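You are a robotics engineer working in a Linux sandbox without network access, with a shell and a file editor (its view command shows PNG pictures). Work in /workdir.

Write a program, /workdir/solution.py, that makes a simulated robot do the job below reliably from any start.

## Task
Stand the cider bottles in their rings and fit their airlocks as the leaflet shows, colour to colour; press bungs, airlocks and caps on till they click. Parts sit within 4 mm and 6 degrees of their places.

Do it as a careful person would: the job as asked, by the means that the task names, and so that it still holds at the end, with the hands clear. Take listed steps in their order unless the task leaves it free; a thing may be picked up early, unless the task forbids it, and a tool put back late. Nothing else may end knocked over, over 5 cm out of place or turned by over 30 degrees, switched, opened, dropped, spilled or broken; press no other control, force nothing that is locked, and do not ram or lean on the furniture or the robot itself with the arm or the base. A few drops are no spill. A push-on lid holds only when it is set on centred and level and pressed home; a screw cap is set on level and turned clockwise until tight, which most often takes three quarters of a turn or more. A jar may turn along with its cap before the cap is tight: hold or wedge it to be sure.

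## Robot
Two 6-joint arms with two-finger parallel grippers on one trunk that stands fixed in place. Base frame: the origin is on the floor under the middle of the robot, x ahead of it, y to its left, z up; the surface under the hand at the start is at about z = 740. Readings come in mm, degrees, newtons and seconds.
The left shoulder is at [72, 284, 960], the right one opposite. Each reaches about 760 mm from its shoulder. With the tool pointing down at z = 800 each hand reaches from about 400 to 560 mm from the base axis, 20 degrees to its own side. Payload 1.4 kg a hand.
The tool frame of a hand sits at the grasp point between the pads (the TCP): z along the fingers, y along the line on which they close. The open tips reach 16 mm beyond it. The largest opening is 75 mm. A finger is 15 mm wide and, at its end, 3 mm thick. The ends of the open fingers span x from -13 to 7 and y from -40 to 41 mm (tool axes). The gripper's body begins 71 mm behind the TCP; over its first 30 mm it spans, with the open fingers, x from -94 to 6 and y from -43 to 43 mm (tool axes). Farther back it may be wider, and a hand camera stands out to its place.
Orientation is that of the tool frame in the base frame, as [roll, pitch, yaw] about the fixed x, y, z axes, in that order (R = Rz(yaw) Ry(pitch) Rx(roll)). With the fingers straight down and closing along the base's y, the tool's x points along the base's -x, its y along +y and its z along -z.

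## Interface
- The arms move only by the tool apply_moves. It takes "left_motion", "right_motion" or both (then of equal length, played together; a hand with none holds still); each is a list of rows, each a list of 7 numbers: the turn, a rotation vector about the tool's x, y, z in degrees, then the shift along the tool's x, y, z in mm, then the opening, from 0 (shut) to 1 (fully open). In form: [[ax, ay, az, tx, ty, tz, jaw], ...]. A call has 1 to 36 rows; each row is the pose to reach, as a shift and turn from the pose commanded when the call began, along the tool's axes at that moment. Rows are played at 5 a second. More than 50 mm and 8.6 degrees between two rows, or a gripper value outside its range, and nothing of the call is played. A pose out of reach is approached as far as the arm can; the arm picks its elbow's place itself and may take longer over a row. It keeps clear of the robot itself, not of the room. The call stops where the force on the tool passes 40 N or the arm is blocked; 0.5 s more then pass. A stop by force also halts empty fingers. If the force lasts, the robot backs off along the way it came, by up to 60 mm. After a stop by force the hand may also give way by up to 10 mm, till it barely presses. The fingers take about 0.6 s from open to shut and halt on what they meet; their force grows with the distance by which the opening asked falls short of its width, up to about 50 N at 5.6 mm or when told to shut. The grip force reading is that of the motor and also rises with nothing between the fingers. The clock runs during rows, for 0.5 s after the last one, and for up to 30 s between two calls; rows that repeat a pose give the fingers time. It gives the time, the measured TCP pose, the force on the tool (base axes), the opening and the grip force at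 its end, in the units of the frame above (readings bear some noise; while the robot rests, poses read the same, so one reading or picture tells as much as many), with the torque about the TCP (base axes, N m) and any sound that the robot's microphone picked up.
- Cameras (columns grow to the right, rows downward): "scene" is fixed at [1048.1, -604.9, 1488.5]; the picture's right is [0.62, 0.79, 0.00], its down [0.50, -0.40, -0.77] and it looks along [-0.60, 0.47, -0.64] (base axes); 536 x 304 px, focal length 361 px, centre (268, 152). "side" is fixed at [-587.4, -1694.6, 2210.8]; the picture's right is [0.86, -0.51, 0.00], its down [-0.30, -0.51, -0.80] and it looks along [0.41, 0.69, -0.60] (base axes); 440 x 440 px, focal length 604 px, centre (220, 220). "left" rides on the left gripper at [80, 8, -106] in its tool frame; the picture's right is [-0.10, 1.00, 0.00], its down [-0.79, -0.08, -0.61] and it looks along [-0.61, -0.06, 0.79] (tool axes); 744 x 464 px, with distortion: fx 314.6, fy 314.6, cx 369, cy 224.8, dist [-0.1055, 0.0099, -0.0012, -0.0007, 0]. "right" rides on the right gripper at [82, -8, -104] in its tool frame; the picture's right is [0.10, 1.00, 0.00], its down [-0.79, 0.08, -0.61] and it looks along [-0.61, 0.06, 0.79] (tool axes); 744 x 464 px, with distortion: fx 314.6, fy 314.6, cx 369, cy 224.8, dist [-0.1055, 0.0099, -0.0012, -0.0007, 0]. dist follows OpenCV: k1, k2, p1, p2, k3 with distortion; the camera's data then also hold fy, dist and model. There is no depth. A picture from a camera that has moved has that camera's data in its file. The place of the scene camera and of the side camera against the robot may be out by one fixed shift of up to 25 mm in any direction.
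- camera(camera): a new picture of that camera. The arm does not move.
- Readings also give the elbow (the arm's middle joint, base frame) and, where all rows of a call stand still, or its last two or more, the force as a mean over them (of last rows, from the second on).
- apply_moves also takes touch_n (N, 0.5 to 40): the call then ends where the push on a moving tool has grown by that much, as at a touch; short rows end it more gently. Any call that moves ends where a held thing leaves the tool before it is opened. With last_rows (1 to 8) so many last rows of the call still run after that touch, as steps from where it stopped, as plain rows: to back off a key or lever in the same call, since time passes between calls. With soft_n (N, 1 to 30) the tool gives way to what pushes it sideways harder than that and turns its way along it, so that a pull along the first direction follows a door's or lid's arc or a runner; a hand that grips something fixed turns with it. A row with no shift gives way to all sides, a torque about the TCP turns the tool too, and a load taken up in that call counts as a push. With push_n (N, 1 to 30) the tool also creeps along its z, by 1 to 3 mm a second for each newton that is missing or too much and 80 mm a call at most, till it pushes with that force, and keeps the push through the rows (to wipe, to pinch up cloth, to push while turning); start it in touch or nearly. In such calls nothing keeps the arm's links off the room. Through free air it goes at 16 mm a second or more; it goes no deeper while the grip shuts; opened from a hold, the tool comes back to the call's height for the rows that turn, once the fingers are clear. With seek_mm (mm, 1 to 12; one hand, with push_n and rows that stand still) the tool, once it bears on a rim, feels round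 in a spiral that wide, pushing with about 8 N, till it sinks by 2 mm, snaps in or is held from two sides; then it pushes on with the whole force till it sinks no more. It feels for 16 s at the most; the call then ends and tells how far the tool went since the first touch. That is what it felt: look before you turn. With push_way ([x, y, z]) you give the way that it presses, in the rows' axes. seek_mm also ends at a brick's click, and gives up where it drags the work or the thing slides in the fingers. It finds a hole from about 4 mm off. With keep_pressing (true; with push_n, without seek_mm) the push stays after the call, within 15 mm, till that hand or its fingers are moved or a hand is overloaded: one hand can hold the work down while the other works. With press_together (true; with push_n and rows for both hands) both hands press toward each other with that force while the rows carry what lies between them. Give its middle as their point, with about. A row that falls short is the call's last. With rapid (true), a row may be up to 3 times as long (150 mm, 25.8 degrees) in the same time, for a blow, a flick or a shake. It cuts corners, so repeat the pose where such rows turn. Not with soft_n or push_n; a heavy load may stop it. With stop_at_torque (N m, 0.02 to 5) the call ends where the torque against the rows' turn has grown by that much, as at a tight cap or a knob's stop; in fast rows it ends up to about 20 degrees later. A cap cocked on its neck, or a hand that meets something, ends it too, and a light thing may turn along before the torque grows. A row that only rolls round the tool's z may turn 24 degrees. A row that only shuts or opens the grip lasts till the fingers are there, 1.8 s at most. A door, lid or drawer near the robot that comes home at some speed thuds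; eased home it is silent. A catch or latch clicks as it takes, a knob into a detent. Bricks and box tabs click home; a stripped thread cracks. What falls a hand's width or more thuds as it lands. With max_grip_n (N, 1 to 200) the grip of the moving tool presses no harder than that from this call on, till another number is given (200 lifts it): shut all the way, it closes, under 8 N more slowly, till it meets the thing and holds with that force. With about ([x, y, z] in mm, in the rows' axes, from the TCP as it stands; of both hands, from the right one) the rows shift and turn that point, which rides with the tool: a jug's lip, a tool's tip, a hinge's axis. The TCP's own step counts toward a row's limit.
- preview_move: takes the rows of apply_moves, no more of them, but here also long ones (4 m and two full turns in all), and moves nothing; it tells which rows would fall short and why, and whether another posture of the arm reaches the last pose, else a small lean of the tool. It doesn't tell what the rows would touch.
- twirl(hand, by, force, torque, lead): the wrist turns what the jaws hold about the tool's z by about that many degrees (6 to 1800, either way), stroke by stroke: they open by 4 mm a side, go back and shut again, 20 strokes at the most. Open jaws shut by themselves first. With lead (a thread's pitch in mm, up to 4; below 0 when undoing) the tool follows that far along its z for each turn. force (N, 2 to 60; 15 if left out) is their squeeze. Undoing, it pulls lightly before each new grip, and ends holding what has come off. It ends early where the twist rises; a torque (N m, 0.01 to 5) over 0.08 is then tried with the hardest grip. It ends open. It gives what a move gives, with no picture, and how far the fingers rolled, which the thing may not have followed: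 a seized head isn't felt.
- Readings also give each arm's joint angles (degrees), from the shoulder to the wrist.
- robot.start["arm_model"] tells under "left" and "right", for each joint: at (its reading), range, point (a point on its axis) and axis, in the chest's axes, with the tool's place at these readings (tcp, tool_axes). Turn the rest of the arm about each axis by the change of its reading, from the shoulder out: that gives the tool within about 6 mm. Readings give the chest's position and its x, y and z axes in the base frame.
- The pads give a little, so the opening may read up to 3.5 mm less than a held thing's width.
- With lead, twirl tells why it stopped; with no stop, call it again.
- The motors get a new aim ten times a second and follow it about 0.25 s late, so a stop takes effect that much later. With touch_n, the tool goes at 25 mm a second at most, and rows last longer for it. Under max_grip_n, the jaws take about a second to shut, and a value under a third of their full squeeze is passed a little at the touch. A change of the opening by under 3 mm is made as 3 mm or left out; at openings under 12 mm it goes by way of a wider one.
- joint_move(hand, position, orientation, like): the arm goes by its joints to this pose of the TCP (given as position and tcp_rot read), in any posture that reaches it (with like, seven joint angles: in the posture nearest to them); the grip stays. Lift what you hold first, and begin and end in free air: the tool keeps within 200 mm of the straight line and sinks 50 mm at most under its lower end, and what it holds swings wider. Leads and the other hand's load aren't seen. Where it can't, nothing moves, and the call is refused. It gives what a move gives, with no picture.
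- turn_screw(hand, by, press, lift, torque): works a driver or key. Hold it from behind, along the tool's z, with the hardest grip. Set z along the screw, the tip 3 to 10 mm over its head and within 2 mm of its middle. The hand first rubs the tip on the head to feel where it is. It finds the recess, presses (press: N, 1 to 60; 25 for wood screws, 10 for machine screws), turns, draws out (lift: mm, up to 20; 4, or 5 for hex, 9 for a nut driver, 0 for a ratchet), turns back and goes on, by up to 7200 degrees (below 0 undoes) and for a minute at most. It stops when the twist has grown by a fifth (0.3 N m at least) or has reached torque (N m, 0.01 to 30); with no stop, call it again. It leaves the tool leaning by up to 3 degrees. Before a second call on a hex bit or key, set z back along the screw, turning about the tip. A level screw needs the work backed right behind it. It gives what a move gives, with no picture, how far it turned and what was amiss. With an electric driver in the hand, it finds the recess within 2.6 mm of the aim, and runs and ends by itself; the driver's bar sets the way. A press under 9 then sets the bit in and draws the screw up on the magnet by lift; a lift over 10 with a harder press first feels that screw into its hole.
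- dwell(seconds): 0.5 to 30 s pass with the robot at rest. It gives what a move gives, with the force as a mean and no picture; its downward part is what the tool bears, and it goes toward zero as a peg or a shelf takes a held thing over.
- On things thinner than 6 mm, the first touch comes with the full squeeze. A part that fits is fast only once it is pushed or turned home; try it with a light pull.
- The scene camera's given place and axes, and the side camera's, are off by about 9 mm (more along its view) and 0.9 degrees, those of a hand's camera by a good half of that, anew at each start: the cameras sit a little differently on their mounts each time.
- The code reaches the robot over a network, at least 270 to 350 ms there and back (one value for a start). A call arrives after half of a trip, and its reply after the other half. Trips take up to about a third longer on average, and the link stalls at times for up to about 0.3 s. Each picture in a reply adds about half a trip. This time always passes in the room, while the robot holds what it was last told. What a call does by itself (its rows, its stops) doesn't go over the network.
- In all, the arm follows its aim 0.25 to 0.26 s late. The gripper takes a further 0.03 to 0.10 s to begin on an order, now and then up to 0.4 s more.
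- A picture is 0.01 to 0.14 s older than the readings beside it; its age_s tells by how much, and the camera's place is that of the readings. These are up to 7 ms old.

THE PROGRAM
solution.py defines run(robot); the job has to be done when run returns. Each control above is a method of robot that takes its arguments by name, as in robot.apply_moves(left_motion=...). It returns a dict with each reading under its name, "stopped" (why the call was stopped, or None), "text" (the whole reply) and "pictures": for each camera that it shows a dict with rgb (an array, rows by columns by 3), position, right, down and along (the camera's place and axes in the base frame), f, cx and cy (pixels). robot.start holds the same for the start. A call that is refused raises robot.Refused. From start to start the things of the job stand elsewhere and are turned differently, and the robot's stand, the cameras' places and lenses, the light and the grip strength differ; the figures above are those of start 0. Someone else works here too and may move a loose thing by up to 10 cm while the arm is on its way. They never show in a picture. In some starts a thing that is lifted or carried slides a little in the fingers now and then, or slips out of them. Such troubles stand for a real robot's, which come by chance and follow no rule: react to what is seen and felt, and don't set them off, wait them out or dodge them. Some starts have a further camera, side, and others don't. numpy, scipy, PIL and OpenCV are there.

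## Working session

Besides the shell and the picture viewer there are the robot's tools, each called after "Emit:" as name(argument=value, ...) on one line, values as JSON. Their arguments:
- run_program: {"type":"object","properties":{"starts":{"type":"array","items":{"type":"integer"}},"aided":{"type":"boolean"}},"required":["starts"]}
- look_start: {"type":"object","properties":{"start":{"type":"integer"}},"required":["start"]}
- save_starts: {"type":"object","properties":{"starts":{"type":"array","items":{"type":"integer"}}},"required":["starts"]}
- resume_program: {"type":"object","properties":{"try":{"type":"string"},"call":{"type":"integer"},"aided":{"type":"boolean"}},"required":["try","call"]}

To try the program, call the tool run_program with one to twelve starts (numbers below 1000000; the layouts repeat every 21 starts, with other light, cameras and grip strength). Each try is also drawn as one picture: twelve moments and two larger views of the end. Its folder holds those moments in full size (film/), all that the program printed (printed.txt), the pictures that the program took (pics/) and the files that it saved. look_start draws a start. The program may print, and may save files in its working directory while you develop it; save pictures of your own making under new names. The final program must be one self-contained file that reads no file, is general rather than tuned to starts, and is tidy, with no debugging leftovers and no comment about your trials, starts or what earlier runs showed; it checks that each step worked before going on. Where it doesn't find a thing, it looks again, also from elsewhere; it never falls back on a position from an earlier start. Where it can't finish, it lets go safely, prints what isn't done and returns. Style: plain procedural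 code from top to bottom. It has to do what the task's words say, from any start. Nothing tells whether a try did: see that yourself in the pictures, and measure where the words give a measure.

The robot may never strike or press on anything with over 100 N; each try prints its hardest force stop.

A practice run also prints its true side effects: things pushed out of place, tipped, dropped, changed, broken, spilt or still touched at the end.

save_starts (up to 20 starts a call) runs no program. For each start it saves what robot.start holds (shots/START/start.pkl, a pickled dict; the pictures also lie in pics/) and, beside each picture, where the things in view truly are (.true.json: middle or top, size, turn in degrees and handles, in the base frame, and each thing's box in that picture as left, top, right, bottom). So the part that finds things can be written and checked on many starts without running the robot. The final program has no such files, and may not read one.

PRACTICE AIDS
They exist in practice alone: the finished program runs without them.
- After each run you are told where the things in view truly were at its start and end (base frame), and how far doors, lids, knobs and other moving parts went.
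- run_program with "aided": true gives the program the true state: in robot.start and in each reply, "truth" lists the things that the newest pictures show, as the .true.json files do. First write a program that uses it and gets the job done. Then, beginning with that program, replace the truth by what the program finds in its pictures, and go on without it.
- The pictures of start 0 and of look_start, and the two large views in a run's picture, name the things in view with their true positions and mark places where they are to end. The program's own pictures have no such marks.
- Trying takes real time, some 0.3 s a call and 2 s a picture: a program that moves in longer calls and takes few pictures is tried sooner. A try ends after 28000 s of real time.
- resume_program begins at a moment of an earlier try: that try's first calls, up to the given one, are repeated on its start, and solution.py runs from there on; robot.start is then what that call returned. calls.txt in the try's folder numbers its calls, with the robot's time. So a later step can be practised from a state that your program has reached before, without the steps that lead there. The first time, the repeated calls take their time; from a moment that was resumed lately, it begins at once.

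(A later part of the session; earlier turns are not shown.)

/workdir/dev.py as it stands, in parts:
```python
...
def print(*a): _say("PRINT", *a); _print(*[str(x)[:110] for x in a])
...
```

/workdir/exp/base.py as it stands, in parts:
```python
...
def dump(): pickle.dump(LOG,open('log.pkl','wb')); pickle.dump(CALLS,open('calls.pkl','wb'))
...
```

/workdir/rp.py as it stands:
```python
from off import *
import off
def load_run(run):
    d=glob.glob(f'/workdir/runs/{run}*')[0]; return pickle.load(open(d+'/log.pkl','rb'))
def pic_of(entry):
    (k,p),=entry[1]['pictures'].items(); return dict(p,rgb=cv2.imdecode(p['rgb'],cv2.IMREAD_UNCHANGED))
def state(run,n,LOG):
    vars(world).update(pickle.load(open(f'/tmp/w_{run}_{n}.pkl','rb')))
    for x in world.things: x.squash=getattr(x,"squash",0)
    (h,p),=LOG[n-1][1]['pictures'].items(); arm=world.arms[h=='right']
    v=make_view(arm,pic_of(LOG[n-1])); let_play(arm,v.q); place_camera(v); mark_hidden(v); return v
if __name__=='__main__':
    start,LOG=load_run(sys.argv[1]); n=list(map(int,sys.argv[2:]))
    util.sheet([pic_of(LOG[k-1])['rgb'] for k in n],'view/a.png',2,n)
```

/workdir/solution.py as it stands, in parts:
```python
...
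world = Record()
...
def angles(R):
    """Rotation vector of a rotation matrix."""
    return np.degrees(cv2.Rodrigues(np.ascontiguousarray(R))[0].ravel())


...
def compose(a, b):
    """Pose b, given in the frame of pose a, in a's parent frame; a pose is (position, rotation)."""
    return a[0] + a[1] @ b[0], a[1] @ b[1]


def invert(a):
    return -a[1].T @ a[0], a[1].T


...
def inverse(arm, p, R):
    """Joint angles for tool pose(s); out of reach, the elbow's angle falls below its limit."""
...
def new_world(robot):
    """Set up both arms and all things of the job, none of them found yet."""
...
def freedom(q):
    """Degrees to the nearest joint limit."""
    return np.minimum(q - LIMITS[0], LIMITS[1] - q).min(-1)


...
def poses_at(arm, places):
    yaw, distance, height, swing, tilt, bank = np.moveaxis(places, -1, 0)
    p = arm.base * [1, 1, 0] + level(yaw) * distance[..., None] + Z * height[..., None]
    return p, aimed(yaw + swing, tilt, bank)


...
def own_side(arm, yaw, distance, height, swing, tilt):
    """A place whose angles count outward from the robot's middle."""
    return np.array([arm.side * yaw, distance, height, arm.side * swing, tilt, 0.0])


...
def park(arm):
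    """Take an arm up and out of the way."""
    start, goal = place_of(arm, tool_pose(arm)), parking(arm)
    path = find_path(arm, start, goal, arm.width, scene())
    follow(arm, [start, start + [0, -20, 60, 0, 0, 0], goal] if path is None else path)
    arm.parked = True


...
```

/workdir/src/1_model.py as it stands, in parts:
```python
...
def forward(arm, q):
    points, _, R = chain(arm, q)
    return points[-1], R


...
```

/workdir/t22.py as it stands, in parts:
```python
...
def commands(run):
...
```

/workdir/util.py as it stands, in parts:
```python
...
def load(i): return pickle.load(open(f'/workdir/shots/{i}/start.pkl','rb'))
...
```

Emit:
run_program(starts=[23,24,26,27,28,30], aided=true)

```text
start 23: the program ran to its end; ended at 466 s after 233 calls; force stops 0; side effects: none; picture: runs/023_start23/film.png
truly, at the start (base frame, mm): red trial bottle middle [652.0, 566.0, 812.0], turned 3.0 degrees; airlock float middle [710.0, 194.0, 762.0], turned 17.0 degrees; green trial bottle middle [315.0, 297.0, 812.0], turned -94.0 degrees; airlock float middle [415.0, 122.0, 762.0], turned -8.0 degrees; blue trial bottle middle [375.0, 572.0, 812.0], turned -60.0 degrees; airlock float middle [585.0, 269.0, 762.0], turned -3.0 degrees; red bung middle [609.0, -137.0, 753.0], turned -59.0 degrees; red airlock middle [635.0, 155.0, 757.0], turned -158.0 degrees; red airlock cap middle [327.0, 11.0, 747.0], turned 59.0 degrees; green bung middle [443.0, -168.0, 753.0], turned -64.0 degrees; green airlock middle [638.0, -220.0, 757.0], turned -63.0 degrees; green airlock cap middle [320.0, 140.0, 747.0], turned -121.0 degrees; blue bung middle [489.0, -104.0, 753.0], turned 65.0 degrees; blue airlock middle [409.0, 203.0,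 757.0], turned -126.0 degrees; blue airlock cap middle [645.0, 331.0, 747.0], turned 136.0 degrees; airlock rack middle [610.0, 0.0, 755.0], turned -90.0 degrees
truly, at the end (base frame, mm): red trial bottle middle [501.0, 400.0, 832.0], turned -8.0 degrees; airlock float middle [710.0, 194.0, 762.0], turned 17.0 degrees; green trial bottle middle [315.0, 297.0, 812.0], turned -94.0 degrees; airlock float middle [415.0, 122.0, 762.0], turned -8.0 degrees; blue trial bottle middle [501.0, 199.0, 832.0], turned -114.0 degrees; airlock float middle [383.0, 380.0, 762.0], turned 14.0 degrees; red bung middle [609.0, -137.0, 753.0], turned -59.0 degrees; red airlock middle [635.0, 155.0, 757.0], turned -158.0 degrees; red airlock cap middle [327.0, 11.0, 747.0], turned 59.0 degrees; green bung middle [443.0, -168.0, 753.0], turned -64.0 degrees; green airlock middle [638.0, -220.0, 757.0], turned -63.0 degrees; green airlock cap middle [320.0, 140.0, 747.0], turned -121.0 degrees; blue bung middle [489.0, -104.0, 753.0], turned 65.0 degrees; blue airlock middle [409.0, 203.0, 757.0], turned -126.0 degrees; blue airlock cap middle [359.0, 452.0, 747.0], turned 160.0 degrees
red airlock: it has moved
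green bottle: the fingers did not get round it
green bottle: the fingers did not get round it
green bottle: the fingers did not get round it
green bottle: the fingers did not get round it
green bottle: the fingers did not get round it
green bottle: the fingers did not get round it
green bottle: the fingers did not get round it
green bottle: the fingers did not get round it
green bottle: the fingers did not get round it
Not fitted: green bottle, red bung, green bung, blue bung, red cap, green cap, blue cap, red airlock, green ai
calls 233 pics 67 t 466 cpu 66

start 24: the program ran to its end; ended at 341 s after 186 calls; force stops 0; side effects: none; picture: runs/023_start24/film.png
truly, at the start (base frame, mm): red trial bottle middle [318.0, 293.0, 812.0], turned 141.0 degrees; airlock float middle [376.0, -337.0, 762.0], turned -30.0 degrees; green trial bottle middle [598.0, 430.0, 812.0], turned -20.0 degrees; airlock float middle [379.0, 189.0, 762.0], turned -4.0 degrees; blue trial bottle middle [440.0, 383.0, 812.0], turned 132.0 degrees; airlock float middle [368.0, -383.0, 762.0], turned 164.0 degrees; red bung middle [713.0, -319.0, 753.0], turned -15.0 degrees; red airlock middle [475.0, -441.0, 757.0], turned -128.0 degrees; red airlock cap middle [547.0, -342.0, 747.0], turned -136.0 degrees; green bung middle [625.0, -393.0, 753.0], turned 76.0 degrees; green airlock middle [637.0, 56.0, 757.0], turned 70.0 degrees; green airlock cap middle [314.0, -169.0, 747.0], turned -105.0 degrees; blue bung middle [369.0, -33.0, 753.0], turned -147.0 degrees; blue airlock middle [707.0, -170.0, 757.0], turned -88.0 degrees; blue airlock cap middle [666.0, -63.0, 747.0], turned -104.0 degrees; airlock rack middle [610.0, -200.0, 755.0], turned -90.0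 degrees
truly, at the end (base frame, mm): red trial bottle middle [318.0, 293.0, 812.0], turned 141.0 degrees; airlock float middle [376.0, -337.0, 762.0], turned -30.0 degrees; green trial bottle middle [499.0, 100.0, 832.0], turned -59.0 degrees; airlock float middle [379.0, 189.0, 762.0], turned -4.0 degrees; blue trial bottle middle [501.0, 0.0, 832.0], turned 86.0 degrees; airlock float middle [368.0, -383.0, 762.0], turned 164.0 degrees; red bung middle [713.0, -319.0, 753.0], turned -15.0 degrees; red airlock middle [475.0, -441.0, 757.0], turned -128.0 degrees; red airlock cap middle [547.0, -342.0, 747.0], turned -136.0 degrees; green bung middle [625.0, -393.0, 753.0], turned 76.0 degrees; green airlock middle [637.0, 56.0, 757.0], turned 70.0 degrees; green airlock cap middle [314.0, -169.0, 747.0], turned -105.0 degrees; blue bung middle [369.0, -33.0, 753.0], turned -147.0 degrees; blue airlock middle [707.0, -170.0, 757.0], turned -88.0 degrees; blue airlock cap middle [666.0, -63.0, 747.0], turned -104.0 degrees
red bottle: the fingers did not get round it
red bottle: the fingers did not get round it
red bottle: the fingers did not get round it
red bottle: the fingers did not get round it
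red bottle: the fingers did not get round it
red bottle: the fingers did not get round it
red bottle: the fingers did not get round it
red bottle: the fingers did not get round it
red bottle: the fingers did not get round it
Not fitted: red bottle, red bung, green bung, blue bung, red cap, green cap, blue cap, red airlock, green airl
calls 186 pics 50 t 341 cpu 38

start 26: the program ran to its end; ended at 1416 s after 900 calls; force stops 0; side effects: cider lock blue is still touched; picture: runs/023_start26/film.png
truly, at the start (base frame, mm): red trial bottle middle [421.0, 658.0, 812.0], turned 15.0 degrees; airlock float middle [536.0, 342.0, 762.0], turned -152.0 degrees; green trial bottle middle [555.0, 433.0, 812.0], turned -175.0 degrees; airlock float middle [721.0, -133.0, 762.0], turned -161.0 degrees; blue trial bottle middle [439.0, 491.0, 812.0], turned 1.0 degrees; airlock float middle [300.0, 118.0, 762.0], turned 156.0 degrees; red bung middle [735.0, -84.0, 753.0], turned -80.0 degrees; red airlock middle [620.0, -95.0, 757.0], turned 9.0 degrees; red airlock cap middle [559.0, -305.0, 747.0], turned -27.0 degrees; green bung middle [500.0, -180.0, 753.0], turned 57.0 degrees; green airlock middle [531.0, 110.0, 757.0], turned -131.0 degrees; green airlock cap middle [413.0, -134.0, 747.0], turned 85.0 degrees; blue bung middle [324.0, -59.0, 753.0], turned -131.0 degrees; blue airlock middle [639.0, 232.0, 757.0], turned 22.0 degrees; blue airlock cap middle [271.0, -152.0, 747.0], turned 92.0 degrees
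truly, at the end (base frame, mm): red trial bottle middle [451.0, 349.0, 832.0], turned -23.0 degrees; airlock float middle [536.0, 342.0, 762.0], turned -152.0 degrees; green trial bottle middle [450.0, 250.0, 832.0], turned 162.0 degrees; airlock float middle [270.0, 20.0, 762.0], turned -98.0 degrees; blue trial bottle middle [449.0, 150.0, 832.0], turned -47.0 degrees; airlock float middle [300.0, 118.0, 762.0], turned 156.0 degrees; red bung middle [451.0, 349.0, 906.0], turned -105.0 degrees; red airlock middle [451.0, 349.0, 944.0], turned -179.0 degrees; red airlock cap middle [559.0, -305.0, 747.0], turned -27.0 degrees; green bung middle [450.0, 250.0, 906.0], turned 100.0 degrees; green airlock middle [450.0, 250.0, 944.0], turned 157.0 degrees; green airlock cap middle [413.0, -134.0, 747.0], turned 85.0 degrees; blue bung middle [449.0, 150.0, 906.0], turned -32.0 degrees; blue airlock middle [445.0, 151.0, 961.0], turned 177.0 degrees; blue airlock cap middle [271.0, -152.0, 747.0], turned 92.0 degrees; airlock rack middle [560.0, -50.0, 755.0], turned -90.0 degrees
blue bung: it has moved
blue bung: it has moved
blue bung: the fingers did not get round it
red airlock: it does not go in
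blue airlock: it does not go in
blue airlock: it does not go in
DEV CAP
calls 900 pics 160 t 1415 cpu 86

start 27: the program ran to its end; ended at 289 s after 158 calls; force stops 0; side effects: none; picture: runs/023_start27/film.png
truly, at the start (base frame, mm): red trial bottle middle [300.0, 390.0, 812.0], turned -46.0 degrees; airlock float middle [599.0, 64.0, 762.0], turned -158.0 degrees; green trial bottle middle [401.0, 257.0, 812.0], turned 152.0 degrees; airlock float middle [691.0, -13.0, 762.0], turned 84.0 degrees; blue trial bottle middle [698.0, 323.0, 812.0], turned 107.0 degrees; airlock float middle [610.0, -109.0, 762.0], turned 139.0 degrees; red bung middle [452.0, -256.0, 753.0], turned -89.0 degrees; red airlock middle [652.0, -178.0, 757.0], turned -95.0 degrees; red airlock cap middle [518.0, -227.0, 747.0], turned -147.0 degrees; green bung middle [556.0, -467.0, 753.0], turned -137.0 degrees; green airlock middle [502.0, -369.0, 757.0], turned 85.0 degrees; green airlock cap middle [460.0, -497.0, 747.0], turned 53.0 degrees; blue bung middle [442.0, -347.0, 753.0], turned -4.0 degrees; blue airlock middle [689.0, -285.0, 757.0], turned -83.0 degrees; blue airlock cap middle [299.0, -242.0, 747.0], turned 108.0 degrees; airlock rack middle [598.0, -297.0, 755.0], turned -90.0 degrees
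truly, at the end (base frame, mm): red trial bottle middle [300.0, 390.0, 812.0], turned -46.0 degrees; airlock float middle [599.0, 64.0, 762.0], turned -158.0 degrees; green trial bottle middle [500.0, -1.0, 832.0], turned 124.0 degrees; airlock float middle [347.0, 128.0, 762.0], turned 135.0 degrees; blue trial bottle middle [501.0, -100.0, 832.0], turned 62.0 degrees; airlock float middle [610.0, -109.0, 762.0], turned 139.0 degrees; red bung middle [452.0, -256.0, 753.0], turned -89.0 degrees; red airlock middle [652.0, -178.0, 757.0], turned -95.0 degrees; red airlock cap middle [518.0, -227.0, 747.0], turned -147.0 degrees; green bung middle [556.0, -467.0, 753.0], turned -137.0 degrees; green airlock middle [502.0, -369.0, 757.0], turned 85.0 degrees; green airlock cap middle [460.0, -497.0, 747.0], turned 53.0 degrees; blue bung middle [442.0, -347.0, 753.0], turned -4.0 degrees; blue airlock middle [689.0, -285.0, 757.0], turned -83.0 degrees; blue airlock cap middle [299.0, -242.0, 747.0], turned 108.0 degrees
red bottle: it is not where it was
red bottle: row 8 steps farther than a row can; nothing moved
drawing back: row 8 steps farther than a row can; nothing moved
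red bottle: row 8 steps farther than a row can; nothing moved
drawing back: row 8 steps farther than a row can; nothing moved
red bottle: row 8 steps farther than a row can; nothing moved
drawing back: row 8 steps farther than a row can; nothing moved
red bottle: row 8 steps farther than a row can; nothing moved
drawing back: row 8 steps farther than a row can; nothing moved
red bottle: row 8 steps farther than a row can; nothing moved
drawing back: row 8 steps farther than a row can; nothing moved
red bottle: row 8 steps farther than a row can; nothing moved
drawing back: row 8 steps farther than a row can; nothing moved
red bottle: row 8 steps farther than a row can; nothing moved
drawing back: row 8 steps farther than a row can; nothing moved
DEV CAP
calls 144 pics 50 t 281 cpu 38

start 28: the program ran to its end; ended at 230 s after 132 calls; force stops 0; side effects: none; picture: runs/023_start28/film.png
truly, at the start (base frame, mm): red trial bottle middle [254.0, 376.0, 812.0], turned 31.0 degrees; airlock float middle [604.0, -92.0, 762.0], turned -86.0 degrees; green trial bottle middle [430.0, 594.0, 812.0], turned -20.0 degrees; airlock float middle [556.0, 168.0, 762.0], turned 19.0 degrees; blue trial bottle middle [586.0, 613.0, 812.0], turned -75.0 degrees; airlock float middle [474.0, 174.0, 762.0], turned 59.0 degrees; red bung middle [401.0, -42.0, 753.0], turned 84.0 degrees; red airlock middle [432.0, 13.0, 757.0], turned -82.0 degrees; red airlock cap middle [628.0, -162.0, 747.0], turned 27.0 degrees; green bung middle [543.0, -220.0, 753.0], turned 33.0 degrees; green airlock middle [612.0, -4.0, 757.0], turned -33.0 degrees; green airlock cap middle [341.0, 30.0, 747.0], turned -33.0 degrees; blue bung middle [688.0, -75.0, 753.0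], turned 176.0 degrees; blue airlock middle [642.0, 153.0, 757.0], turned 104.0 degrees; blue airlock cap middle [580.0, 283.0, 747.0], turned 23.0 degrees
truly, at the end (base frame, mm): red trial bottle middle [254.0, 376.0, 812.0], turned 31.0 degrees; airlock float middle [604.0, -92.0, 762.0], turned -86.0 degrees; green trial bottle middle [451.0, 350.0, 832.0], turned -51.0 degrees; airlock float middle [556.0, 168.0, 762.0], turned 19.0 degrees; blue trial bottle middle [450.0, 250.0, 832.0], turned -114.0 degrees; airlock float middle [474.0, 174.0, 762.0], turned 59.0 degrees; red bung middle [401.0, -42.0, 753.0], turned 84.0 degrees; red airlock middle [432.0, 13.0, 757.0], turned -82.0 degrees; red airlock cap middle [628.0, -162.0, 747.0], turned 27.0 degrees; green bung middle [543.0, -220.0, 753.0], turned 33.0 degrees; green airlock middle [612.0, -4.0, 757.0], turned -33.0 degrees; green airlock cap middle [341.0, 30.0, 747.0], turned -33.0 degrees; blue bung middle [688.0, -75.0, 753.0], turned 176.0 degrees; blue airlock middle [642.0, 153.0, 757.0], turned 104.0 degrees; blue airlock cap middle [580.0, 283.0, 747.0], turned 23.0 degrees; airlock rack middle [547.0, 46.0, 755.0], turned -86.0 degrees
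red bottle: it is not where it was
red bottle: row 6 steps farther than a row can; nothing moved
drawing back: row 6 steps farther than a row can; nothing moved
red bottle: row 7 steps farther than a row can; nothing moved
drawing back: row 6 steps farther than a row can; nothing moved
red bottle: row 7 steps farther than a row can; nothing moved
drawing back: row 6 steps farther than a row can; nothing moved
red bottle: row 6 steps farther than a row can; nothing moved
drawing back: row 6 steps farther than a row can; nothing moved
red bottle: row 6 steps farther than a row can; nothing moved
drawing back: row 6 steps farther than a row can; nothing moved
red bottle: row 6 steps farther than a row can; nothing moved
drawing back: row 6 steps farther than a row can; nothing moved
red bottle: row 7 steps farther than a row can; nothing moved
drawing back: row 6 steps farther than a row can; nothing moved
DEV CAP
calls 118 pics 44 t 223 cpu 37

start 30: the program ran to its end; ended at 340 s after 180 calls; force stops 0; side effects: none; picture: runs/023_start30/film.png
truly, at the start (base frame, mm): red trial bottle middle [308.0, 357.0, 812.0], turned 43.0 degrees; airlock float middle [593.0, 228.0, 762.0], turned -39.0 degrees; green trial bottle middle [421.0, 272.0, 812.0], turned -125.0 degrees; airlock float middle [595.0, -16.0, 762.0], turned 85.0 degrees; blue trial bottle middle [365.0, 156.0, 812.0], turned -176.0 degrees; airlock float middle [710.0, -34.0, 762.0], turned 113.0 degrees; red bung middle [542.0, -431.0, 753.0], turned -129.0 degrees; red airlock middle [469.0, -431.0, 757.0], turned -168.0 degrees; red airlock cap middle [434.0, -288.0, 747.0], turned 81.0 degrees; green bung middle [683.0, -269.0, 753.0], turned -126.0 degrees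; green airlock middle [552.0, -303.0, 757.0], turned 151.0 degrees; green airlock cap middle [359.0, 38.0, 747.0], turned -154.0 degrees; blue bung middle [678.0, 39.0, 753.0], turned 162.0 degrees; blue airlock middle [426.0, -196.0, 757.0], turned -142.0 degrees; blue airlock cap middle [282.0, -67.0, 747.0], turned -26.0 degrees
truly, at the end (base frame, mm): red trial bottle middle [308.0, 357.0, 812.0], turned 43.0 degrees; airlock float middle [593.0, 228.0, 762.0], turned -39.0 degrees; green trial bottle middle [499.0, 101.0, 832.0], turned -145.0 degrees; airlock float middle [595.0, -16.0, 762.0], turned 85.0 degrees; blue trial bottle middle [501.0, 1.0, 832.0], turned 162.0 degrees; airlock float middle [710.0, -34.0, 762.0], turned 113.0 degrees; red bung middle [542.0, -431.0, 753.0], turned -129.0 degrees; red airlock middle [469.0, -431.0, 757.0], turned -168.0 degrees; red airlock cap middle [434.0, -288.0, 747.0], turned 81.0 degrees; green bung middle [683.0, -269.0, 753.0], turned -126.0 degrees; green airlock middle [552.0, -303.0, 757.0], turned 151.0 degrees; green airlock cap middle [359.0, 38.0, 747.0], turned -154.0 degrees; blue bung middle [678.0, 39.0, 753.0], turned 162.0 degrees; blue airlock middle [426.0, -196.0, 757.0], turned -142.0 degrees; blue airlock cap middle [282.0, -67.0, 747.0], turned -26.0 degrees
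red bottle: the fingers did not get round it
red bottle: the fingers did not get round it
red bottle: the fingers did not get round it
red bottle: the fingers did not get round it
red bottle: the fingers did not get round it
red bottle: the fingers did not get round it
red bottle: the fingers did not get round it
red bottle: the fingers did not get round it
red bottle: the fingers did not get round it
Not fitted: red bottle, red bung, green bung, blue bung, red cap, green cap, blue cap, red airlock, green airl
calls 180 pics 50 t 340 cpu 33
```

```bash
cd /workdir; cat > tr.sh <<'EOF'
#!/bin/bash
# tr.sh RUNDIRPREFIX from to
awk -v a=$2 -v b=$3 '$1>=a && $1<=b' /workdir/runs/$1*/trace.txt | sed -E 's/ est\[[^]]*\]//g; s/ +/ /g; s/\[ /[/g; s/\. / /g' | cut -c1-170
EOF
chmod +x tr.sh; grep -n -m3 -B7 "get round" runs/023_start24/trace.txt | cut -c1-170; grep -m2 -B5 PRINT runs/023_start27/trace.txt | cut -c1-170;  sed -E 's/ \|.*//' mock.out | cut -c1-330
```

```text
41- 90  194.0    look bot-b[0.88 n50 s0.3] est[497.4   1.2 834.4] t0 err[-3.6  2.2  1.4] t0 | rin-b UNSEEN[none]
42- 92  198.2    set_jaws w53.7 f0.1
43- 94  199.8    look bot-b[0.81 n65 s2.3] est[497.6   0.9 833.1] t1 err[-3.4  0.9  1.1] t0
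44- 94  199.8 pick bot-r  [ -2.  32.   0.   0. 132.  34.   0.]
45- 98  209.5    look bot-r[0.99 n86 s2.5] est[313.4 293.1 813.3] t0 err[-4.6  0.1  1.3] t0
46-100  212.8    look bot-r[0.99 n68 s1.3] est[313.2 293.6 813.3] t0 err[-4.8  0.6  1.3] t0
47-104  219.0    settle miss[-14.1   1.3  -4.4] trim[ 0.2  3.5  4.  -4.   0.2  0. ]
48:104  219.0 PRINT red bottle: the fingers did not get round it
49-104  219.0 recover 
50-105  220.7 pick bot-r  [ -1.  36.   0.   0. 132.  34.   0.]
51-107  222.6    look bot-r[0.94 n82 s1.6] est[313.5 293.4 813.4] t0 err[-4.5  0.4  1.4] t0
52-109  225.6    look bot-r[0.99 n69 s1.2] est[313.2 293.7 813.4] t1 err[-4.8  0.7  1.4] t0
53-113  231.2    settle miss[ 6.  -0.7 13.8] trim[-0.8 -4.   4.  -4.  -0.7 -0.5]
54:113  231.2 PRINT red bottle: the fingers did not get round it
55-113  231.2 recover 
56-114  232.9 pick bot-r  [ -1.  32.   0.   0. 132.  34.   0.]
57-117  237.1    look bot-r[0.94 n79 s1.1] est[313.5 293.6 813.5] t1 err[-4.5  0.6  1.5] t0
58-119  240.0    look bot-r[0.97 n77 s1.1] est[313.6 293.6 813.6] t1 err[-4.4  0.6  1.6] t0
59-123  245.8    settle miss[ 5.8 -0.3 13.3] trim[-0.4 -4.   4.  -4.  -0.3 -0.2]
60:123  245.8 PRINT red bottle: the fingers did not get round it
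103  217.7    look bot-g[0.94 n48 s0.5] est[498.   -0.8 834.1] t0 err[-2.   0.2  1.1] t0 | rin-g UNSEEN[none]
105  221.3    set_jaws w53.4 f0.2
107  223.1    look bot-g[0.93 n52 s2.0] est[498.5  -0.8 832.9] t0 err[-1.5  0.2  0.9] t0
107  223.1 pick bot-r  [ 21.  32.   0.   0. 132.  34.   0.]
111  232.3    look bot-r UNSEEN[none] est[296.6 390.8 812.7] t0 err[-3.4  0.8  0.7] t0
111  232.3 PRINT red bottle: it is not where it was
--
130  255.2    locate bot-r False  true[[300.0, 390.0, 812.0]]
135  260.0    locate bot-r False  true[[300.0, 390.0, 812.0]]
141  273.3    locate bot-r True  est[296.7 390.2 812.5] t0 err[-3.3  0.2  0.5] t0
141  273.3 pick bot-r  [ 11.  36.   0.   0. 132.  34.   0.]
144  280.8    look bot-r[0.88 n22 s1.7] est[295.7 390.6 812.5] t0 err[-4.3  0.6  0.5] t0
144  280.8 PRINT red bottle: row 8 steps farther than a row can; nothing moved
L0 bot-g:r42 bot-b:l44 bot-r:l32 bun-b:r16 bun-g:r20 bun-r:r32 air-b:r24> air-b:r-24 air-g:r12> air-g:r-24 air-r:r16> air-r:l-24 flo-w:r46 flo-w:r32 flo-w:r28 cap-g:r28 cap-b:r28 cap-r:r38 OK
L1 bun-r:r28> [green bung: no hand can get at it] [green bung: no hand can get at it] [green bung: no hand can get at it] [green bung: no hand can get at it] bot-g:l36 bot-b:l36 bot-r:l36 bun-r:l16 bun-b:r40 [green bung: no hand can get at it] [green bung: no hand can get at it] [green bung: no hand can get at it] [green bung: n
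L2 cap-b:l24> flo-w:l16> flo-w:l42> bot-r:l42 bot-b:l36 bot-g:l32 bun-r:l52 bun-b:l24 bun-g:l28 air-r:l24b10s15h42> air-r:l-20 air-g:r16b10s0h72> air-g:l-8(c7) air-b:l44> air-b:l-12 flo-w:l24 flo-w:l24 flo-w:l24 cap-b:l24 cap-r:l24 cap-g:l20 OK
L3 bot-g:l36 bot-b:l36 bot-r:l32 bun-r:r42> bun-r:l16 bun-g:r38 bun-b:l28 air-b:r44> air-b:l-24 air-g:r52b10s-15h56> air-g:l-24 air-r:r16> air-r:l-24 flo-w:l24 flo-w:r48 flo-w:r36 cap-b:r40 cap-r:r16> cap-r:l24 cap-g:l28 OK
L4 bot-r:l36 bot-g:l32 bot-b:l32 bun-r:l20 bun-g:l16 bun-b:l16 air-b:l20> air-b:l-24 air-g:l16> air-g:l-24 air-r:l-12 flo-w:l40 flo-w:l16 flo-w:l4 LIMIT5> flo-w:l16 cap-r:l52 cap-b:l16 cap-g:l16 OK
L5 air-g:l16> bot-g:l36 bot-r:l36 bot-b:l36 flo-w:r48> bun-r:r56> bun-r:l16 bun-g:l40 bun-b:l16 air-g:l-16 air-r:r28b-10s0h19(c8)> air-r:l-24 air-b:l32b0s15h72> air-b:l-24 flo-w:l20 flo-w:l24 flo-w:l24 cap-r:r16> cap-r:l20 cap-g:l24 cap-b:l28 OK
L6 flo-w:r46> bot-b:l42 bot-g:l36 bot-r:l32 bun-g:r24 bun-r:r36 bun-b:r16 air-b:r32> air-b:r-24 air-r:r28> air-r:l-24 air-g:r-24 flo-w:l28 flo-w:l40 flo-w:r28 cap-r:r44 cap-g:r32 cap-b:r24 OK
L7 LIMIT9 bot-b:l36 bot-g:l36 bot-r:l32 bun-b:r40> bun-b:l16 bun-g:l56 bun-r:l16 air-g:r36b0s-15h72> air-g:l-12 air-b:l32b10s0h42> air-b:l-20 air-r:r16> air-r:l-24 flo-w:l46 flo-w:l20 flo-w:l42 cap-r:r20> cap-r:l20 cap-b:l20 cap-g:l20 OK
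L8 air-r:l36> flo-w:l54> bot-r:l36 bot-b:l36 bot-g:l32 bun-g:l56 bun-b:r42 bun-r:r16> bun-r:l16 air-r:l-16 air-g:r48> air-g:l-24 air-b:r28b0s-15h19> air-b:l-24 flo-w:l28 flo-w:l28 flo-w:l42 cap-b:r46 cap-g:l28 cap-r:l28 OK
L9 bot-g:l36 bot-b:r36 bot-r:l32 bun-b:l54 bun-g:r38 bun-r:r16> bun-r:l16 air-g:r40(c7)> air-g:l-24 air-r:r16> air-r:l-12 air-b:r-24 flo-w:r54> flo-w:l28 flo-w:r48 flo-w:l38 cap-g:l28 cap-r:l52 cap-b:l36 OK
L10 bot-g:l36 bot-b:l36 bot-r:l36 bun-r:l44 bun-g:l32 bun-b:l24 air-r:l50b0s15h72(c7)> air-r:l-24 air-g:l4> air-g:l-24 air-b:l16> air-b:l-20 flo-w:l24 flo-w:l20 flo-w:l20 cap-b:l36 cap-r:l24 cap-g:l28 OK
L11 bot-b:l40> bot-g:l38 bot-r:l36 bot-b:r36 bun-r:r50 bun-g:r28 bun-b:r24 air-g:r20> air-g:r-24 air-r:r-16 air-b:r-16 flo-w:r48 flo-w:r38 flo-w:r32 cap-b:r32 cap-g:r36 cap-r:l40 OK
L12 air-b:l32b0s-15h42> bot-r:l36 bot-g:l36 bot-b:l36 bun-g:r56(c8) bun-r:r16> bun-r:l16 bun-b:r28 air-b:l-16 air-g:r52> air-g:l-24 LIMIT6 air-r:r38b10s-15h19(c10)> air-r:l-20 flo-w:r48> flo-w:l28 flo-w:l28 flo-w:l36 cap-g:r46 cap-r:l40 cap-b:l32 OK
L13 bot-g:l54 bot-b:l36 bot-r:l36 bun-b:r24 bun-g:l32 bun-r:l28 air-b:r42b10s15h42> air-b:r-24 air-g:r36> air-g:l-8 air-r:r16> air-r:l-8 flo-w:r52> flo-w:l28 flo-w:r46 flo-w:r36 cap-b:r32 cap-r:l24 cap-g:r42 OK
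L14 cap-b:l32> bot-b:l36 bot-r:l36 bot-g:l36 bun-r:l50 bun-g:l28 bun-b:l16 air-r:l40b-10s-30h56(c7)> air-r:l-20 air-g:r16> air-g:l-20 air-b:l16> air-b:l-24 flo-w:l24 NOPATH[ -13.  448. 1008.   -0.   16.    0.][ -5. 539. 846. -62.  24.   0.][ 9. 19.]
L15 bot-g:r38 bot-b:r50 bot-r:l36 bun-r:r40 bun-g:r28 bun-b:r16 air-r:r20> air-r:l-24 air-g:r16> air-g:r-20 air-b:r16> air-b:r-24 flo-w:r48 flo-w:r36 flo-w:r24 cap-g:r28 cap-b:r24 cap-r:l32 OK
L16 cap-g:l36> cap-b:l24> air-g:l32> air-b:l46> bot-b:l36 bot-g:l36 bot-r:l36 bun-r:r16> bun-r:l16 bun-g:l36 bun-b:l20 LIMIT6 air-g:l-16 air-b:l-24 air-r:l16> air-r:l-24 flo-w:r50> flo-w:l28 flo-w:r16> flo-w:l28 flo-w:l32 cap-g:l28 cap-b:l28 cap-r:l28 OK
L17 cap-b:l42> flo-w:l32> flo-w:l16> bot-b:l36 bot-r:l36 bot-g:l36 bun-g:l50 bun-b:l50 bun-r:l16 air-r:r28> air-r:l-8 air-b:l16> air-b:l-16 air-g:l-24(c7) flo-w:l28 flo-w:l24 flo-w:l42 cap-b:l28 cap-r:l44 cap-g:l24 OK
L18 [red cap: no hand can get at it] [red cap: no hand can get at it] [red cap: no hand can get at it] [red cap: no hand can get at it] cap-g:r28> air-g:l32> bot-g:l36 bot-b:r36 bot-r:l36 bun-b:r28 bun-r:r16> bun-r:l16 bun-g:r38 air-g:r-24 air-r:r16> air-r:l-24 air-b:r-24 flo-w:r40> flo-w:l28 flo-w:l36 flo-w:r36 cap-g:l28 cap-b:
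L19 cap-r:l16> flo-w:l32> bot-g:l44 bot-r:l36 bot-b:l36 bun-g:r28> bun-g:l16 bun-r:l38 LIMIT6 bun-b:l16 flo-w:r24> air-g:r54b10s15h42> air-g:l-8 LIMIT5 air-r:l16> air-r:l-20 air-b:r16> air-b:l-8 LIMIT5 flo-w:l24 flo-w:l24 flo-w:l56 cap-r:l28 cap-g:l24 cap-b:l24 OK
L20 bot-b:l38 bot-r:l36 bot-g:r36 bun-g:r42 bun-r:r38 bun-b:r20 air-r:r16b10s0h72> air-r:l-24 air-g:r16> air-g:l-16 air-b:r16> air-b:r-24 flo-w:r56 flo-w:l54 flo-w:r32 cap-b:r28 cap-r:l28 cap-g:r36 OK
```

```bash
cd /workdir && cat > t23.py <<'EOF'
from t22 import *
run=sys.argv[1]; a,b=map(int,sys.argv[2:4]); C=commands(run); start,LOG=load_run(run)
for c in C:
    if a<=c.n<=b:
        r=LOG[c.n-1][1]; print(c.n,len(c.Q)-1,c.Q[-1].round(1),c.q.round(1),(forward(c.arm,c.q)[0]-forward(c.arm,c.Q[-1])[0]).round(1),c.f,[l for l in r['text'].split('\n') if ':' not in l[:45]][:2])
EOF
python t23.py 023_start24 95 114; python t23.py 023_start27 106 145 | tail -12; python - <<'EOF'
import pickle,glob
s,L=pickle.load(open('/workdir/runs/023_start24/log.pkl','rb')); print(L[102][1]['text'][:900]); print([ (j['range']) for j in s['arm_model']['left']['joints']] if 'joints' in s['arm_model']['left'] else s['arm_model']['left'])
EOF
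```

```text
95 7 [-34.4   1.8 127.5   4.4   0.8  -1.3] [-34.5   2.2 127.1   4.8   0.5  -1.5] [ 0.5 -0.5 -0.5] [1.5, -1.1, 0.7] ["left joints allow a turn about the tool's z of: [120.0, -120.0]"]
96 13 [ -1.4 -37.1 135.   49.4   0.3  -0.7] [ -0.5 -36.9 135.   49.2   0.7   0.2] [1.1 2.5 0. ] [0.5, -0.1, -1.0] ["left joints allow a turn about the tool's z of: [130.0, -130.0]"]
97 5 [ -1.4 -37.1 146.4  38.1   0.3  -0.7] [ -0.9 -37.5 140.6  44.3   0.6  -0. ] [-0.4  1.5 26.1] [0.9, 0.4, 0.3] ["left hand out of reach, approached as far as the arm can: row 3 (row 3: the arm would meet the robot's body; short by 8.0 mm and 0.0 degrees)", "left joints allow a turn about the tool's z of: [130.0, -130.0]"]
99 8 [ -1.7 -25.3 147.5  25.    0.1  -0.9] [ -1.5 -27.2 142.4  32.1   0.3  -0.4] [-0.4  0.4 25.5] [-0.3, 0.1, -0.7] ["left joints allow a turn about the tool's z of: [130.0, -130.0]"]
101 6 [ -1.7 -19.  147.2  19.    0.1  -0.9] [ -1.5 -21.3 142.3  26.3   0.2  -0.6] [ 0.7  0.6 25.6] [-1.2, 0.4, 0.6] ["left joints allow a turn about the tool's z of: [130.0, -120.0]"]
102 1 [ -1.8 -17.4 150.6  15.    0.   -1.1] [ -2.  -20.9 146.5  22.5  -0.2  -1.1] [-1.  -0.2 24.6] [-0.9, 1.2, 0.4] ["left joints allow a turn about the tool's z of: [130.0, -120.0]"]
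103 1 [ -1.6 -16.1 151.   15.    0.2  -0.9] [ -1.8 -19.8 147.   22.6   0.   -1. ] [-0.1 -0.4 25.2] [-0.5, -0.1, 1.2] ["left joints allow a turn about the tool's z of: [130.0, -120.0]"]
104 1 [ -1.5 -15.5 151.2  15.    0.3  -0.8] [ -1.2 -19.2 147.1  22.6   0.4  -0.9] [-0.1  0.8 24.8] [-1.3, -0.6, 0.3] ["left joints allow a turn about the tool's z of: [130.0, -120.0]"]
105 4 [ -1.  -20.5 146.9  27.7   0.6  -0.8] [ -0.9 -22.7 142.2  34.6   0.6  -0.6] [ 0.4  0.7 24.7] [-0.2, -0.1, -0.9] ["left joints allow a turn about the tool's z of: [130.0, -130.0]"]
106 5 [ -1.4 -42.8 151.1  34.9   0.2  -0.7] [ -0.7 -34.1 141.8  40.8   0.6  -0.4] [10.7  1.6 18.2] [0.6, 0.4, 1.3] ["left hand out of reach, approached as far as the arm can: row 3 (row 3: the arm would meet the robot's body; short by 3.0 mm and 1.0 degrees)", "left joints allow a turn about the tool's z of: [130.0, -130.0]"]
108 6 [ -1.6 -29.7 151.6  21.1   0.1  -0.9] [ -0.9 -23.3 142.7  29.    0.7  -0.4] [ 8.8  1.4 14.7] [0.2, -0.1, 0.8] ["left joints allow a turn about the tool's z of: [130.0, -120.0]"]
110 4 [ -1.5 -22.7 151.1  14.7   0.1  -0.9] [ -0.9 -17.6 142.2  23.8   0.5  -0.3] [ 7.6  1.7 14.2] [0.9, 0.9, 0.2] ["left joints allow a turn about the tool's z of: [120.0, -120.0]"]
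111 1 [ -1.9 -26.3 155.1  10.7  -0.1  -1.3] [ -1.  -21.2 146.3  19.6   0.4  -0.6] [ 8.1  2.6 13.9] [2.4, 0.1, 1.2] ["left joints allow a turn about the tool's z of: [130.0, -120.0]"]
112 1 [ -2.2 -26.7 155.1  10.7  -0.4  -1.4] [ -1.4 -21.3 146.2  19.5   0.4  -0.9] [ 8.5  1.7 13.6] [0.4, -0.7, -0.3] ["left joints allow a turn about the tool's z of: [130.0, -120.0]"]
113 1 [ -2.3 -26.7 155.1  10.7  -0.6  -1.4] [ -1.7 -21.4 146.3  19.5  -0.   -0.9] [ 8.2  1.3 13.4] [1.0, 0.6, 0.2] ["left joints allow a turn about the tool's z of: [130.0, -120.0]"]
114 4 [ -2.5 -30.2 146.1  24.5  -0.7  -1.4] [ -2.  -23.  136.9  31.7  -0.2  -1.1] [11.6  0.6 13.4] [0.3, 0.8, -0.8] ["left joints allow a turn about the tool's z of: [130.0, -120.0]"]
126 19 [-10.9  21.3  61.5  69.2  -1.1   2.3] [ 14.6  26.1  45.1  87.6 -23.6   0.2] [-58.5 238.2  43.2] [2.2, -0.6, 1.4] ['left hand out of reach, approached as far as the arm can: row 1 (row 1: joint 4 at its end (1 is at the shoulder); short by 31.0 mm and 2.0 degrees)', "left joints allow a turn about the tool's z of: [120.0, -120.0]"]
128 21 [ 71.1 -18.3 105.4  69.7  -2.4   1.7] [ 15.4  25.8  45.1  87.7 -24.6   0.3] [287.9 -52.9  64.2] [0.6, 0.3, 0.4] ['left hand out of reach, approached as far as the arm can: row 1 (row 1: joint 4 at its end (1 is at the shoulder); short by 30.0 mm and 5.0 degrees)', "left joints allow a turn about the tool's z of: [120.0, -120.0]"]
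129 6 [83.4  1.2 87.6 77.8 -2.2  1.9] [ 15.6  25.6  45.5  87.3 -24.9   0.2] [ 330.4 -109.    63.6] [-3.1, -0.9, -1.4] ['left hand out of reach, approached as far as the arm can: row 1 (row 1: joint 4 at its end (1 is at the shoulder); short by 3.0 mm and 1.0 degrees)', "left joints allow a turn about the tool's z of: [120.0, -120.0]"]
131 19 [53.6 20.6 62.1 69.1 -2.1  2.2] [ 12.   27.2  44.   87.2 -26.8   1.4] [ 124.7 -189.2   42.1] [-1.7, -0.1, -1.3] ['left hand out of reach, approached as far as the arm can: row 1 (row 1: joint 4 at its end (1 is at the shoulder); short by 12.0 mm and 2.0 degrees)', "left joints allow a turn about the tool's z of: [120.0, -120.0]"]
133 22 [-33.6  -6.9  97.1  67.   -0.6   2.5] [  5.5  28.6  45.3  87.9 -29.7   0.9] [141.5 275.1  53.4] [-4.4, -0.5, -2.8] ['left hand out of reach, approached as far as the arm can: row 2 (row 2: joint 4 at its end (1 is at the shoulder); short by 41.0 mm and 6.0 degrees)', "left joints allow a turn about the tool's z of: [120.0, -120.0]"]
134 6 [-45.4   2.3  87.   77.8  -0.5   2.7] [  5.4  28.7  45.8  87.7 -29.4   1.3] [179.2 320.1  51.2] [0.3, -0.7, 0.8] ['left hand out of reach, approached as far as the arm can: row 2 (row 2: joint 4 at its end (1 is at the shoulder); short by 10.0 mm and 3.0 degrees)', "left joints allow a turn about the tool's z of: [120.0, -120.0]"]
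136 18 [28.4  9.2 62.7 67.1 -1.1  3.2] [  6.2  29.2  44.1  88.  -30.4   1.1] [ 32.6 -69.1 -44.8] [-4.2, 0.3, -3.6] ['left hand out of reach, approached as far as the arm can: row 1 (row 1: joint 4 at its end (1 is at the shoulder); short by 32.0 mm and 5.0 degrees)', "left joints allow a turn about the tool's z of: [120.0, -120.0]"]
137 23 [ 63.   13.9  75.   71.9 -26.7 -49.6] [ 19.9  22.2  53.8  87.4 -50.5 -23.6] [ 166.3 -125.2   77.9] [3.8, 1.1, 2.3] ['left hand out of reach, approached as far as the arm can: row 12 (row 12: joint 4 at its end (1 is at the shoulder); short by 19.0 mm and 6.0 degrees)', "left joints allow a turn about the tool's z of: [150.0, -90.0]"]
139 20 [ 33.2 -14.2  89.8  75.6  -2.1   1.8] [-17.6  12.5  76.6  87.8 -55.6  -6.4] [ 104.7 -104.4    4.2] [0.9, 0.3, 0.7] ['left hand out of reach, approached as far as the arm can: row 8 (row 8: joint 4 at its end (1 is at the shoulder); short by 10.0 mm and 2.0 degrees)', "left joints allow a turn about the tool's z of: [130.0, -110.0]"]
140 22 [42.7 18.4 64.7 65.2  2.9  0.7] [42.2 21.9 60.7 68.5  1.9  0.7] [ 3.1  1.9 -7.2] [-3.0, -1.9, -2.4] ["right joints allow a turn about the tool's z of: [120.0, -120.0]"]
142 22 [-36.4 -16.7  91.1  73.6   1.2  -2.7] [-33.1 -13.9  86.9  76.5   4.8  -1.2] [5.8 2.5 6.9] [1.0, -0.8, 0.3] ["right joints allow a turn about the tool's z of: [130.0, -120.0]"]
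143 22 [ 27.8 -41.6 150.9  35.3   8.8  17.2] [-18.   13.6  78.1  87.5 -57.4  -5.9] [132.5 -40.1 188.9] [-0.9, 1.1, 0.7] ['left hand out of reach, approached as far as the arm can: row 1 (row 1: joint 4 at its end (1 is at the shoulder); short by 6.0 mm and 3.0 degrees)', "left joints allow a turn about the tool's z of: [130.0, -110.0]"]
t: 217.9
left_position: [304.9, 291.6, 878.3]
left_tcp_rot: [-179.4, 30.2, 179.4]
left_contact_force: [-0.5, -0.1, 1.2]
left_ft_torque: [-0.01, -0.02, 0.04]
left_gripper_width: 53.7
left_finger_force: 0.1
left_joint angles: [1.8, -19.7, 0.0, 146.9, 22.6, 90.0, 1.1]
left_elbow: [-8.9, 302.0, 1208.9]
right_position: [269.0, -442.2, 1097.7]
right_tcp_rot: [-179.3, 27.0, 147.5]
right_contact_force: [0.9, 0.0, 0.0]
right_ft_torque: [0.01, 0.0, -0.01]
right_gripper_width: 75.1
right_finger_force: 0.1
right_joint angles: [-34.0, -13.5, 0.0, 90.1, 76.4, 90.0, -1.4]
right_elbow: [25.9, -277.1, 1217.1]
left joints allow a turn about the tool's z of: [130.0, -120.0]
chest position: [0.0, -0.0, 959.9]
chest axes: [[1.0, 0.0, 0.0], [0.0, 1.0, 0.0], [0.0, 0.0, 1.0]]
{'at': [28.7, 11.67, 0.0, 93.69, 74.51, 90.11, 28.57], 'range': [[-148.0, 173.0], [-88.0, 118.0], [0.0, 0.0], [2.0, 175.0], [-88.0, 88.0], [2.0, 178.0], [-118.0, 118.0]], 'point': [[60.0, 300.0, -40.9], [77.5, 290.4, 0.0], [77.5, 290.4, 0.0], [124.4, 264.7, 258.5], [345.5, 143.6, 251.5], [380.3, 124.6, 177.6], [345.8, 143.6, 142.2]], 'axis': [[0.0, 0.0, -1.0], [0.4803, 0.8771, 0.0], [0.0, 0.0, 0.0], [0.4803, 0.8771, 0.0], [0.4803, 0.8771, 0.0], [0.8771, -0.4803, 0.0023], [-0.0029, -0.0006, 1.0]], 'slides': [False, False, False, False, False, False, False], 'tcp': [302.2, 143.8, 11.1], 'tool_axes': [[-1.0, 0.0022, -0.0029], [0.0022, 1.0, 0.0006], [0.0029, 0.0006, -1.0]]}
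```

View /workdir/runs/023_start24/film/10.png

```text
The path /workdir/runs/023_start24/film/10.png does not exist. Please provide a valid path.
```

```bash
cd /workdir && cat > exp/prev.py <<'EOF'


import pickle as _pk, itertools
def run(robot):
    new_world(robot); out=[]
    for arm in sorted(world.arms, key=lambda arm: arm.side * arm.reading[0][1]): park(arm)
    rng=np.random.default_rng(int(robot.start['left_joint angles'][0]*10)%1000+int(robot.start['pictures']['left']['rgb'].sum()%1000))
    for k in range(260):
        arm=world.arms[k%2]
        yaw=rng.uniform(-75,100); h=rng.uniform(750,1050); tilt=rng.uniform(-30,70); sw=rng.uniform(-90,90)*(rng.random()<.6)
        D=np.arange(380,90,-10.)
        P=np.array([own_side(arm,yaw,d,h,sw,tilt) for d in D]); p,R=poses_at(arm,P); q=inverse(arm,p,R); ok=freedom(q)>0
        if ok.sum()<4: continue
        first=np.flatnonzero(ok)[0]; last=first
        while last+1<len(ok) and ok[last+1]: last+=1
        qs=[arm.command+(q[first]-arm.command)*s for s in np.linspace(0,1,7)[1:-1]]+list(q[first:last+1])
        origin=invert(forward(arm,arm.command)); rows=[[*angles(R_).tolist(),*p_.tolist(),1.0] for p_,R_ in (compose(origin,forward(arm,x)) for x in qs)]
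        try: r=robot.preview_move(**{arm.name+'_motion':rows}); t=r['text']
        except robot.Refused as e: t='REFUSED '+str(e)
        out.append((arm.name,np.array(qs),t))
    _pk.dump(out,open('prev.pkl','wb')); print(len(out)); print(out[3][2][:500])
EOF
cat src/[0-9]_*.py exp/prev.py > solution.py; ls runs/023_start24/film
```

```text
00_0s.png
01_19s.png
02_41s.png
03_63s.png
04_105s.png
05_129s.png
06_152s.png
07_182s.png
08_216s.png
09_255s.png
10_302s.png
11_341s.png
```

Emit:
run_program(starts=[0,3], aided=true)

```text
start 0: the program ran to its end; ended at 96 s after 240 calls; force stops 0; side effects: none; picture: runs/024_start0/film.png
truly, at the start (base frame, mm): red trial bottle middle [316.0, 210.0, 812.0], turned -42.0 degrees; airlock float middle [316.0, -224.0, 762.0], turned 169.0 degrees; green trial bottle middle [641.0, -34.0, 812.0], turned 47.0 degrees; airlock float middle [488.0, -501.0, 762.0], turned 174.0 degrees; blue trial bottle middle [628.0, 107.0, 812.0], turned 46.0 degrees; airlock float middle [739.0, -301.0, 762.0], turned -62.0 degrees; red bung middle [262.0, -297.0, 753.0], turned -41.0 degrees; red airlock middle [524.0, -539.0, 757.0], turned 75.0 degrees; red airlock cap middle [336.0, -394.0, 747.0], turned -163.0 degrees; green bung middle [321.0, -492.0, 753.0], turned -78.0 degrees; green airlock middle [522.0, -249.0, 757.0], turned -110.0 degrees; green airlock cap middle [495.0, -595.0, 747.0], turned 54.0 degrees; blue bung middle [532.0, -426.0, 753.0], turned -126.0 degrees; blue airlock middle [599.0, -146.0, 757.0], turned -10.0 degrees; blue airlock cap middle [463.0, -331.0, 747.0], turned 29.0 degrees; airlock rack middle [610.0, -350.0, 755.0], turned -90.0 degrees
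truly, at the end (base frame, mm): red trial bottle middle [316.0, 210.0, 812.0], turned -42.0 degrees; airlock float middle [316.0, -224.0, 762.0], turned 169.0 degrees; green trial bottle middle [641.0, -34.0, 812.0], turned 47.0 degrees; airlock float middle [488.0, -501.0, 762.0], turned 174.0 degrees; blue trial bottle middle [628.0, 107.0, 812.0], turned 46.0 degrees; airlock float middle [739.0, -301.0, 762.0], turned -62.0 degrees; red bung middle [262.0, -297.0, 753.0], turned -41.0 degrees; red airlock middle [524.0, -539.0, 757.0], turned 75.0 degrees; red airlock cap middle [336.0, -394.0, 747.0], turned -163.0 degrees; green bung middle [321.0, -492.0, 753.0], turned -78.0 degrees; green airlock middle [522.0, -249.0, 757.0], turned -110.0 degrees; green airlock cap middle [495.0, -595.0, 747.0], turned 54.0 degrees; blue bung middle [532.0, -426.0, 753.0], turned -126.0 degrees; blue airlock middle [599.0, -146.0, 757.0], turned -10.0 degrees; blue airlock cap middle [463.0, -331.0, 747.0], turned 29.0 degrees
238
every row is in reach

start 3: the program ran to its end; ended at 85 s after 240 calls; force stops 0; side effects: none; picture: runs/024_start3/film.png
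truly, at the start (base frame, mm): red trial bottle middle [318.0, 293.0, 812.0], turned 141.0 degrees; airlock float middle [376.0, -337.0, 762.0], turned -30.0 degrees; green trial bottle middle [598.0, 430.0, 812.0], turned -20.0 degrees; airlock float middle [379.0, 189.0, 762.0], turned -4.0 degrees; blue trial bottle middle [440.0, 383.0, 812.0], turned 132.0 degrees; airlock float middle [368.0, -383.0, 762.0], turned 164.0 degrees; red bung middle [713.0, -319.0, 753.0], turned -15.0 degrees; red airlock middle [475.0, -441.0, 757.0], turned -128.0 degrees; red airlock cap middle [547.0, -342.0, 747.0], turned -136.0 degrees; green bung middle [625.0, -393.0, 753.0], turned 76.0 degrees; green airlock middle [637.0, 56.0, 757.0], turned 70.0 degrees; green airlock cap middle [314.0, -169.0, 747.0], turned -105.0 degrees; blue bung middle [369.0, -33.0, 753.0], turned -147.0 degrees; blue airlock middle [707.0, -170.0, 757.0], turned -88.0 degrees; blue airlock cap middle [666.0, -63.0, 747.0], turned -104.0 degrees
truly, at the end (base frame, mm): red trial bottle middle [318.0, 293.0, 812.0], turned 141.0 degrees; airlock float middle [376.0, -337.0, 762.0], turned -30.0 degrees; green trial bottle middle [598.0, 430.0, 812.0], turned -20.0 degrees; airlock float middle [379.0, 189.0, 762.0], turned -4.0 degrees; blue trial bottle middle [440.0, 383.0, 812.0], turned 132.0 degrees; airlock float middle [368.0, -383.0, 762.0], turned 164.0 degrees; red bung middle [713.0, -319.0, 753.0], turned -15.0 degrees; red airlock middle [475.0, -441.0, 757.0], turned -128.0 degrees; red airlock cap middle [547.0, -342.0, 747.0], turned -136.0 degrees; green bung middle [625.0, -393.0, 753.0], turned 76.0 degrees; green airlock middle [637.0, 56.0, 757.0], turned 70.0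 degrees; green airlock cap middle [314.0, -169.0, 747.0], turned -105.0 degrees; blue bung middle [369.0, -33.0, 753.0], turned -147.0 degrees; blue airlock middle [707.0, -170.0, 757.0], turned -88.0 degrees; blue airlock cap middle [666.0, -63.0, 747.0], turned -104.0 degrees
238
left hand would fall short: row 33, 34 (row 33: the arm would meet the robot's body; short by 12.0 mm and 0.0 degrees; no clear posture reaches the last pose from here)
```

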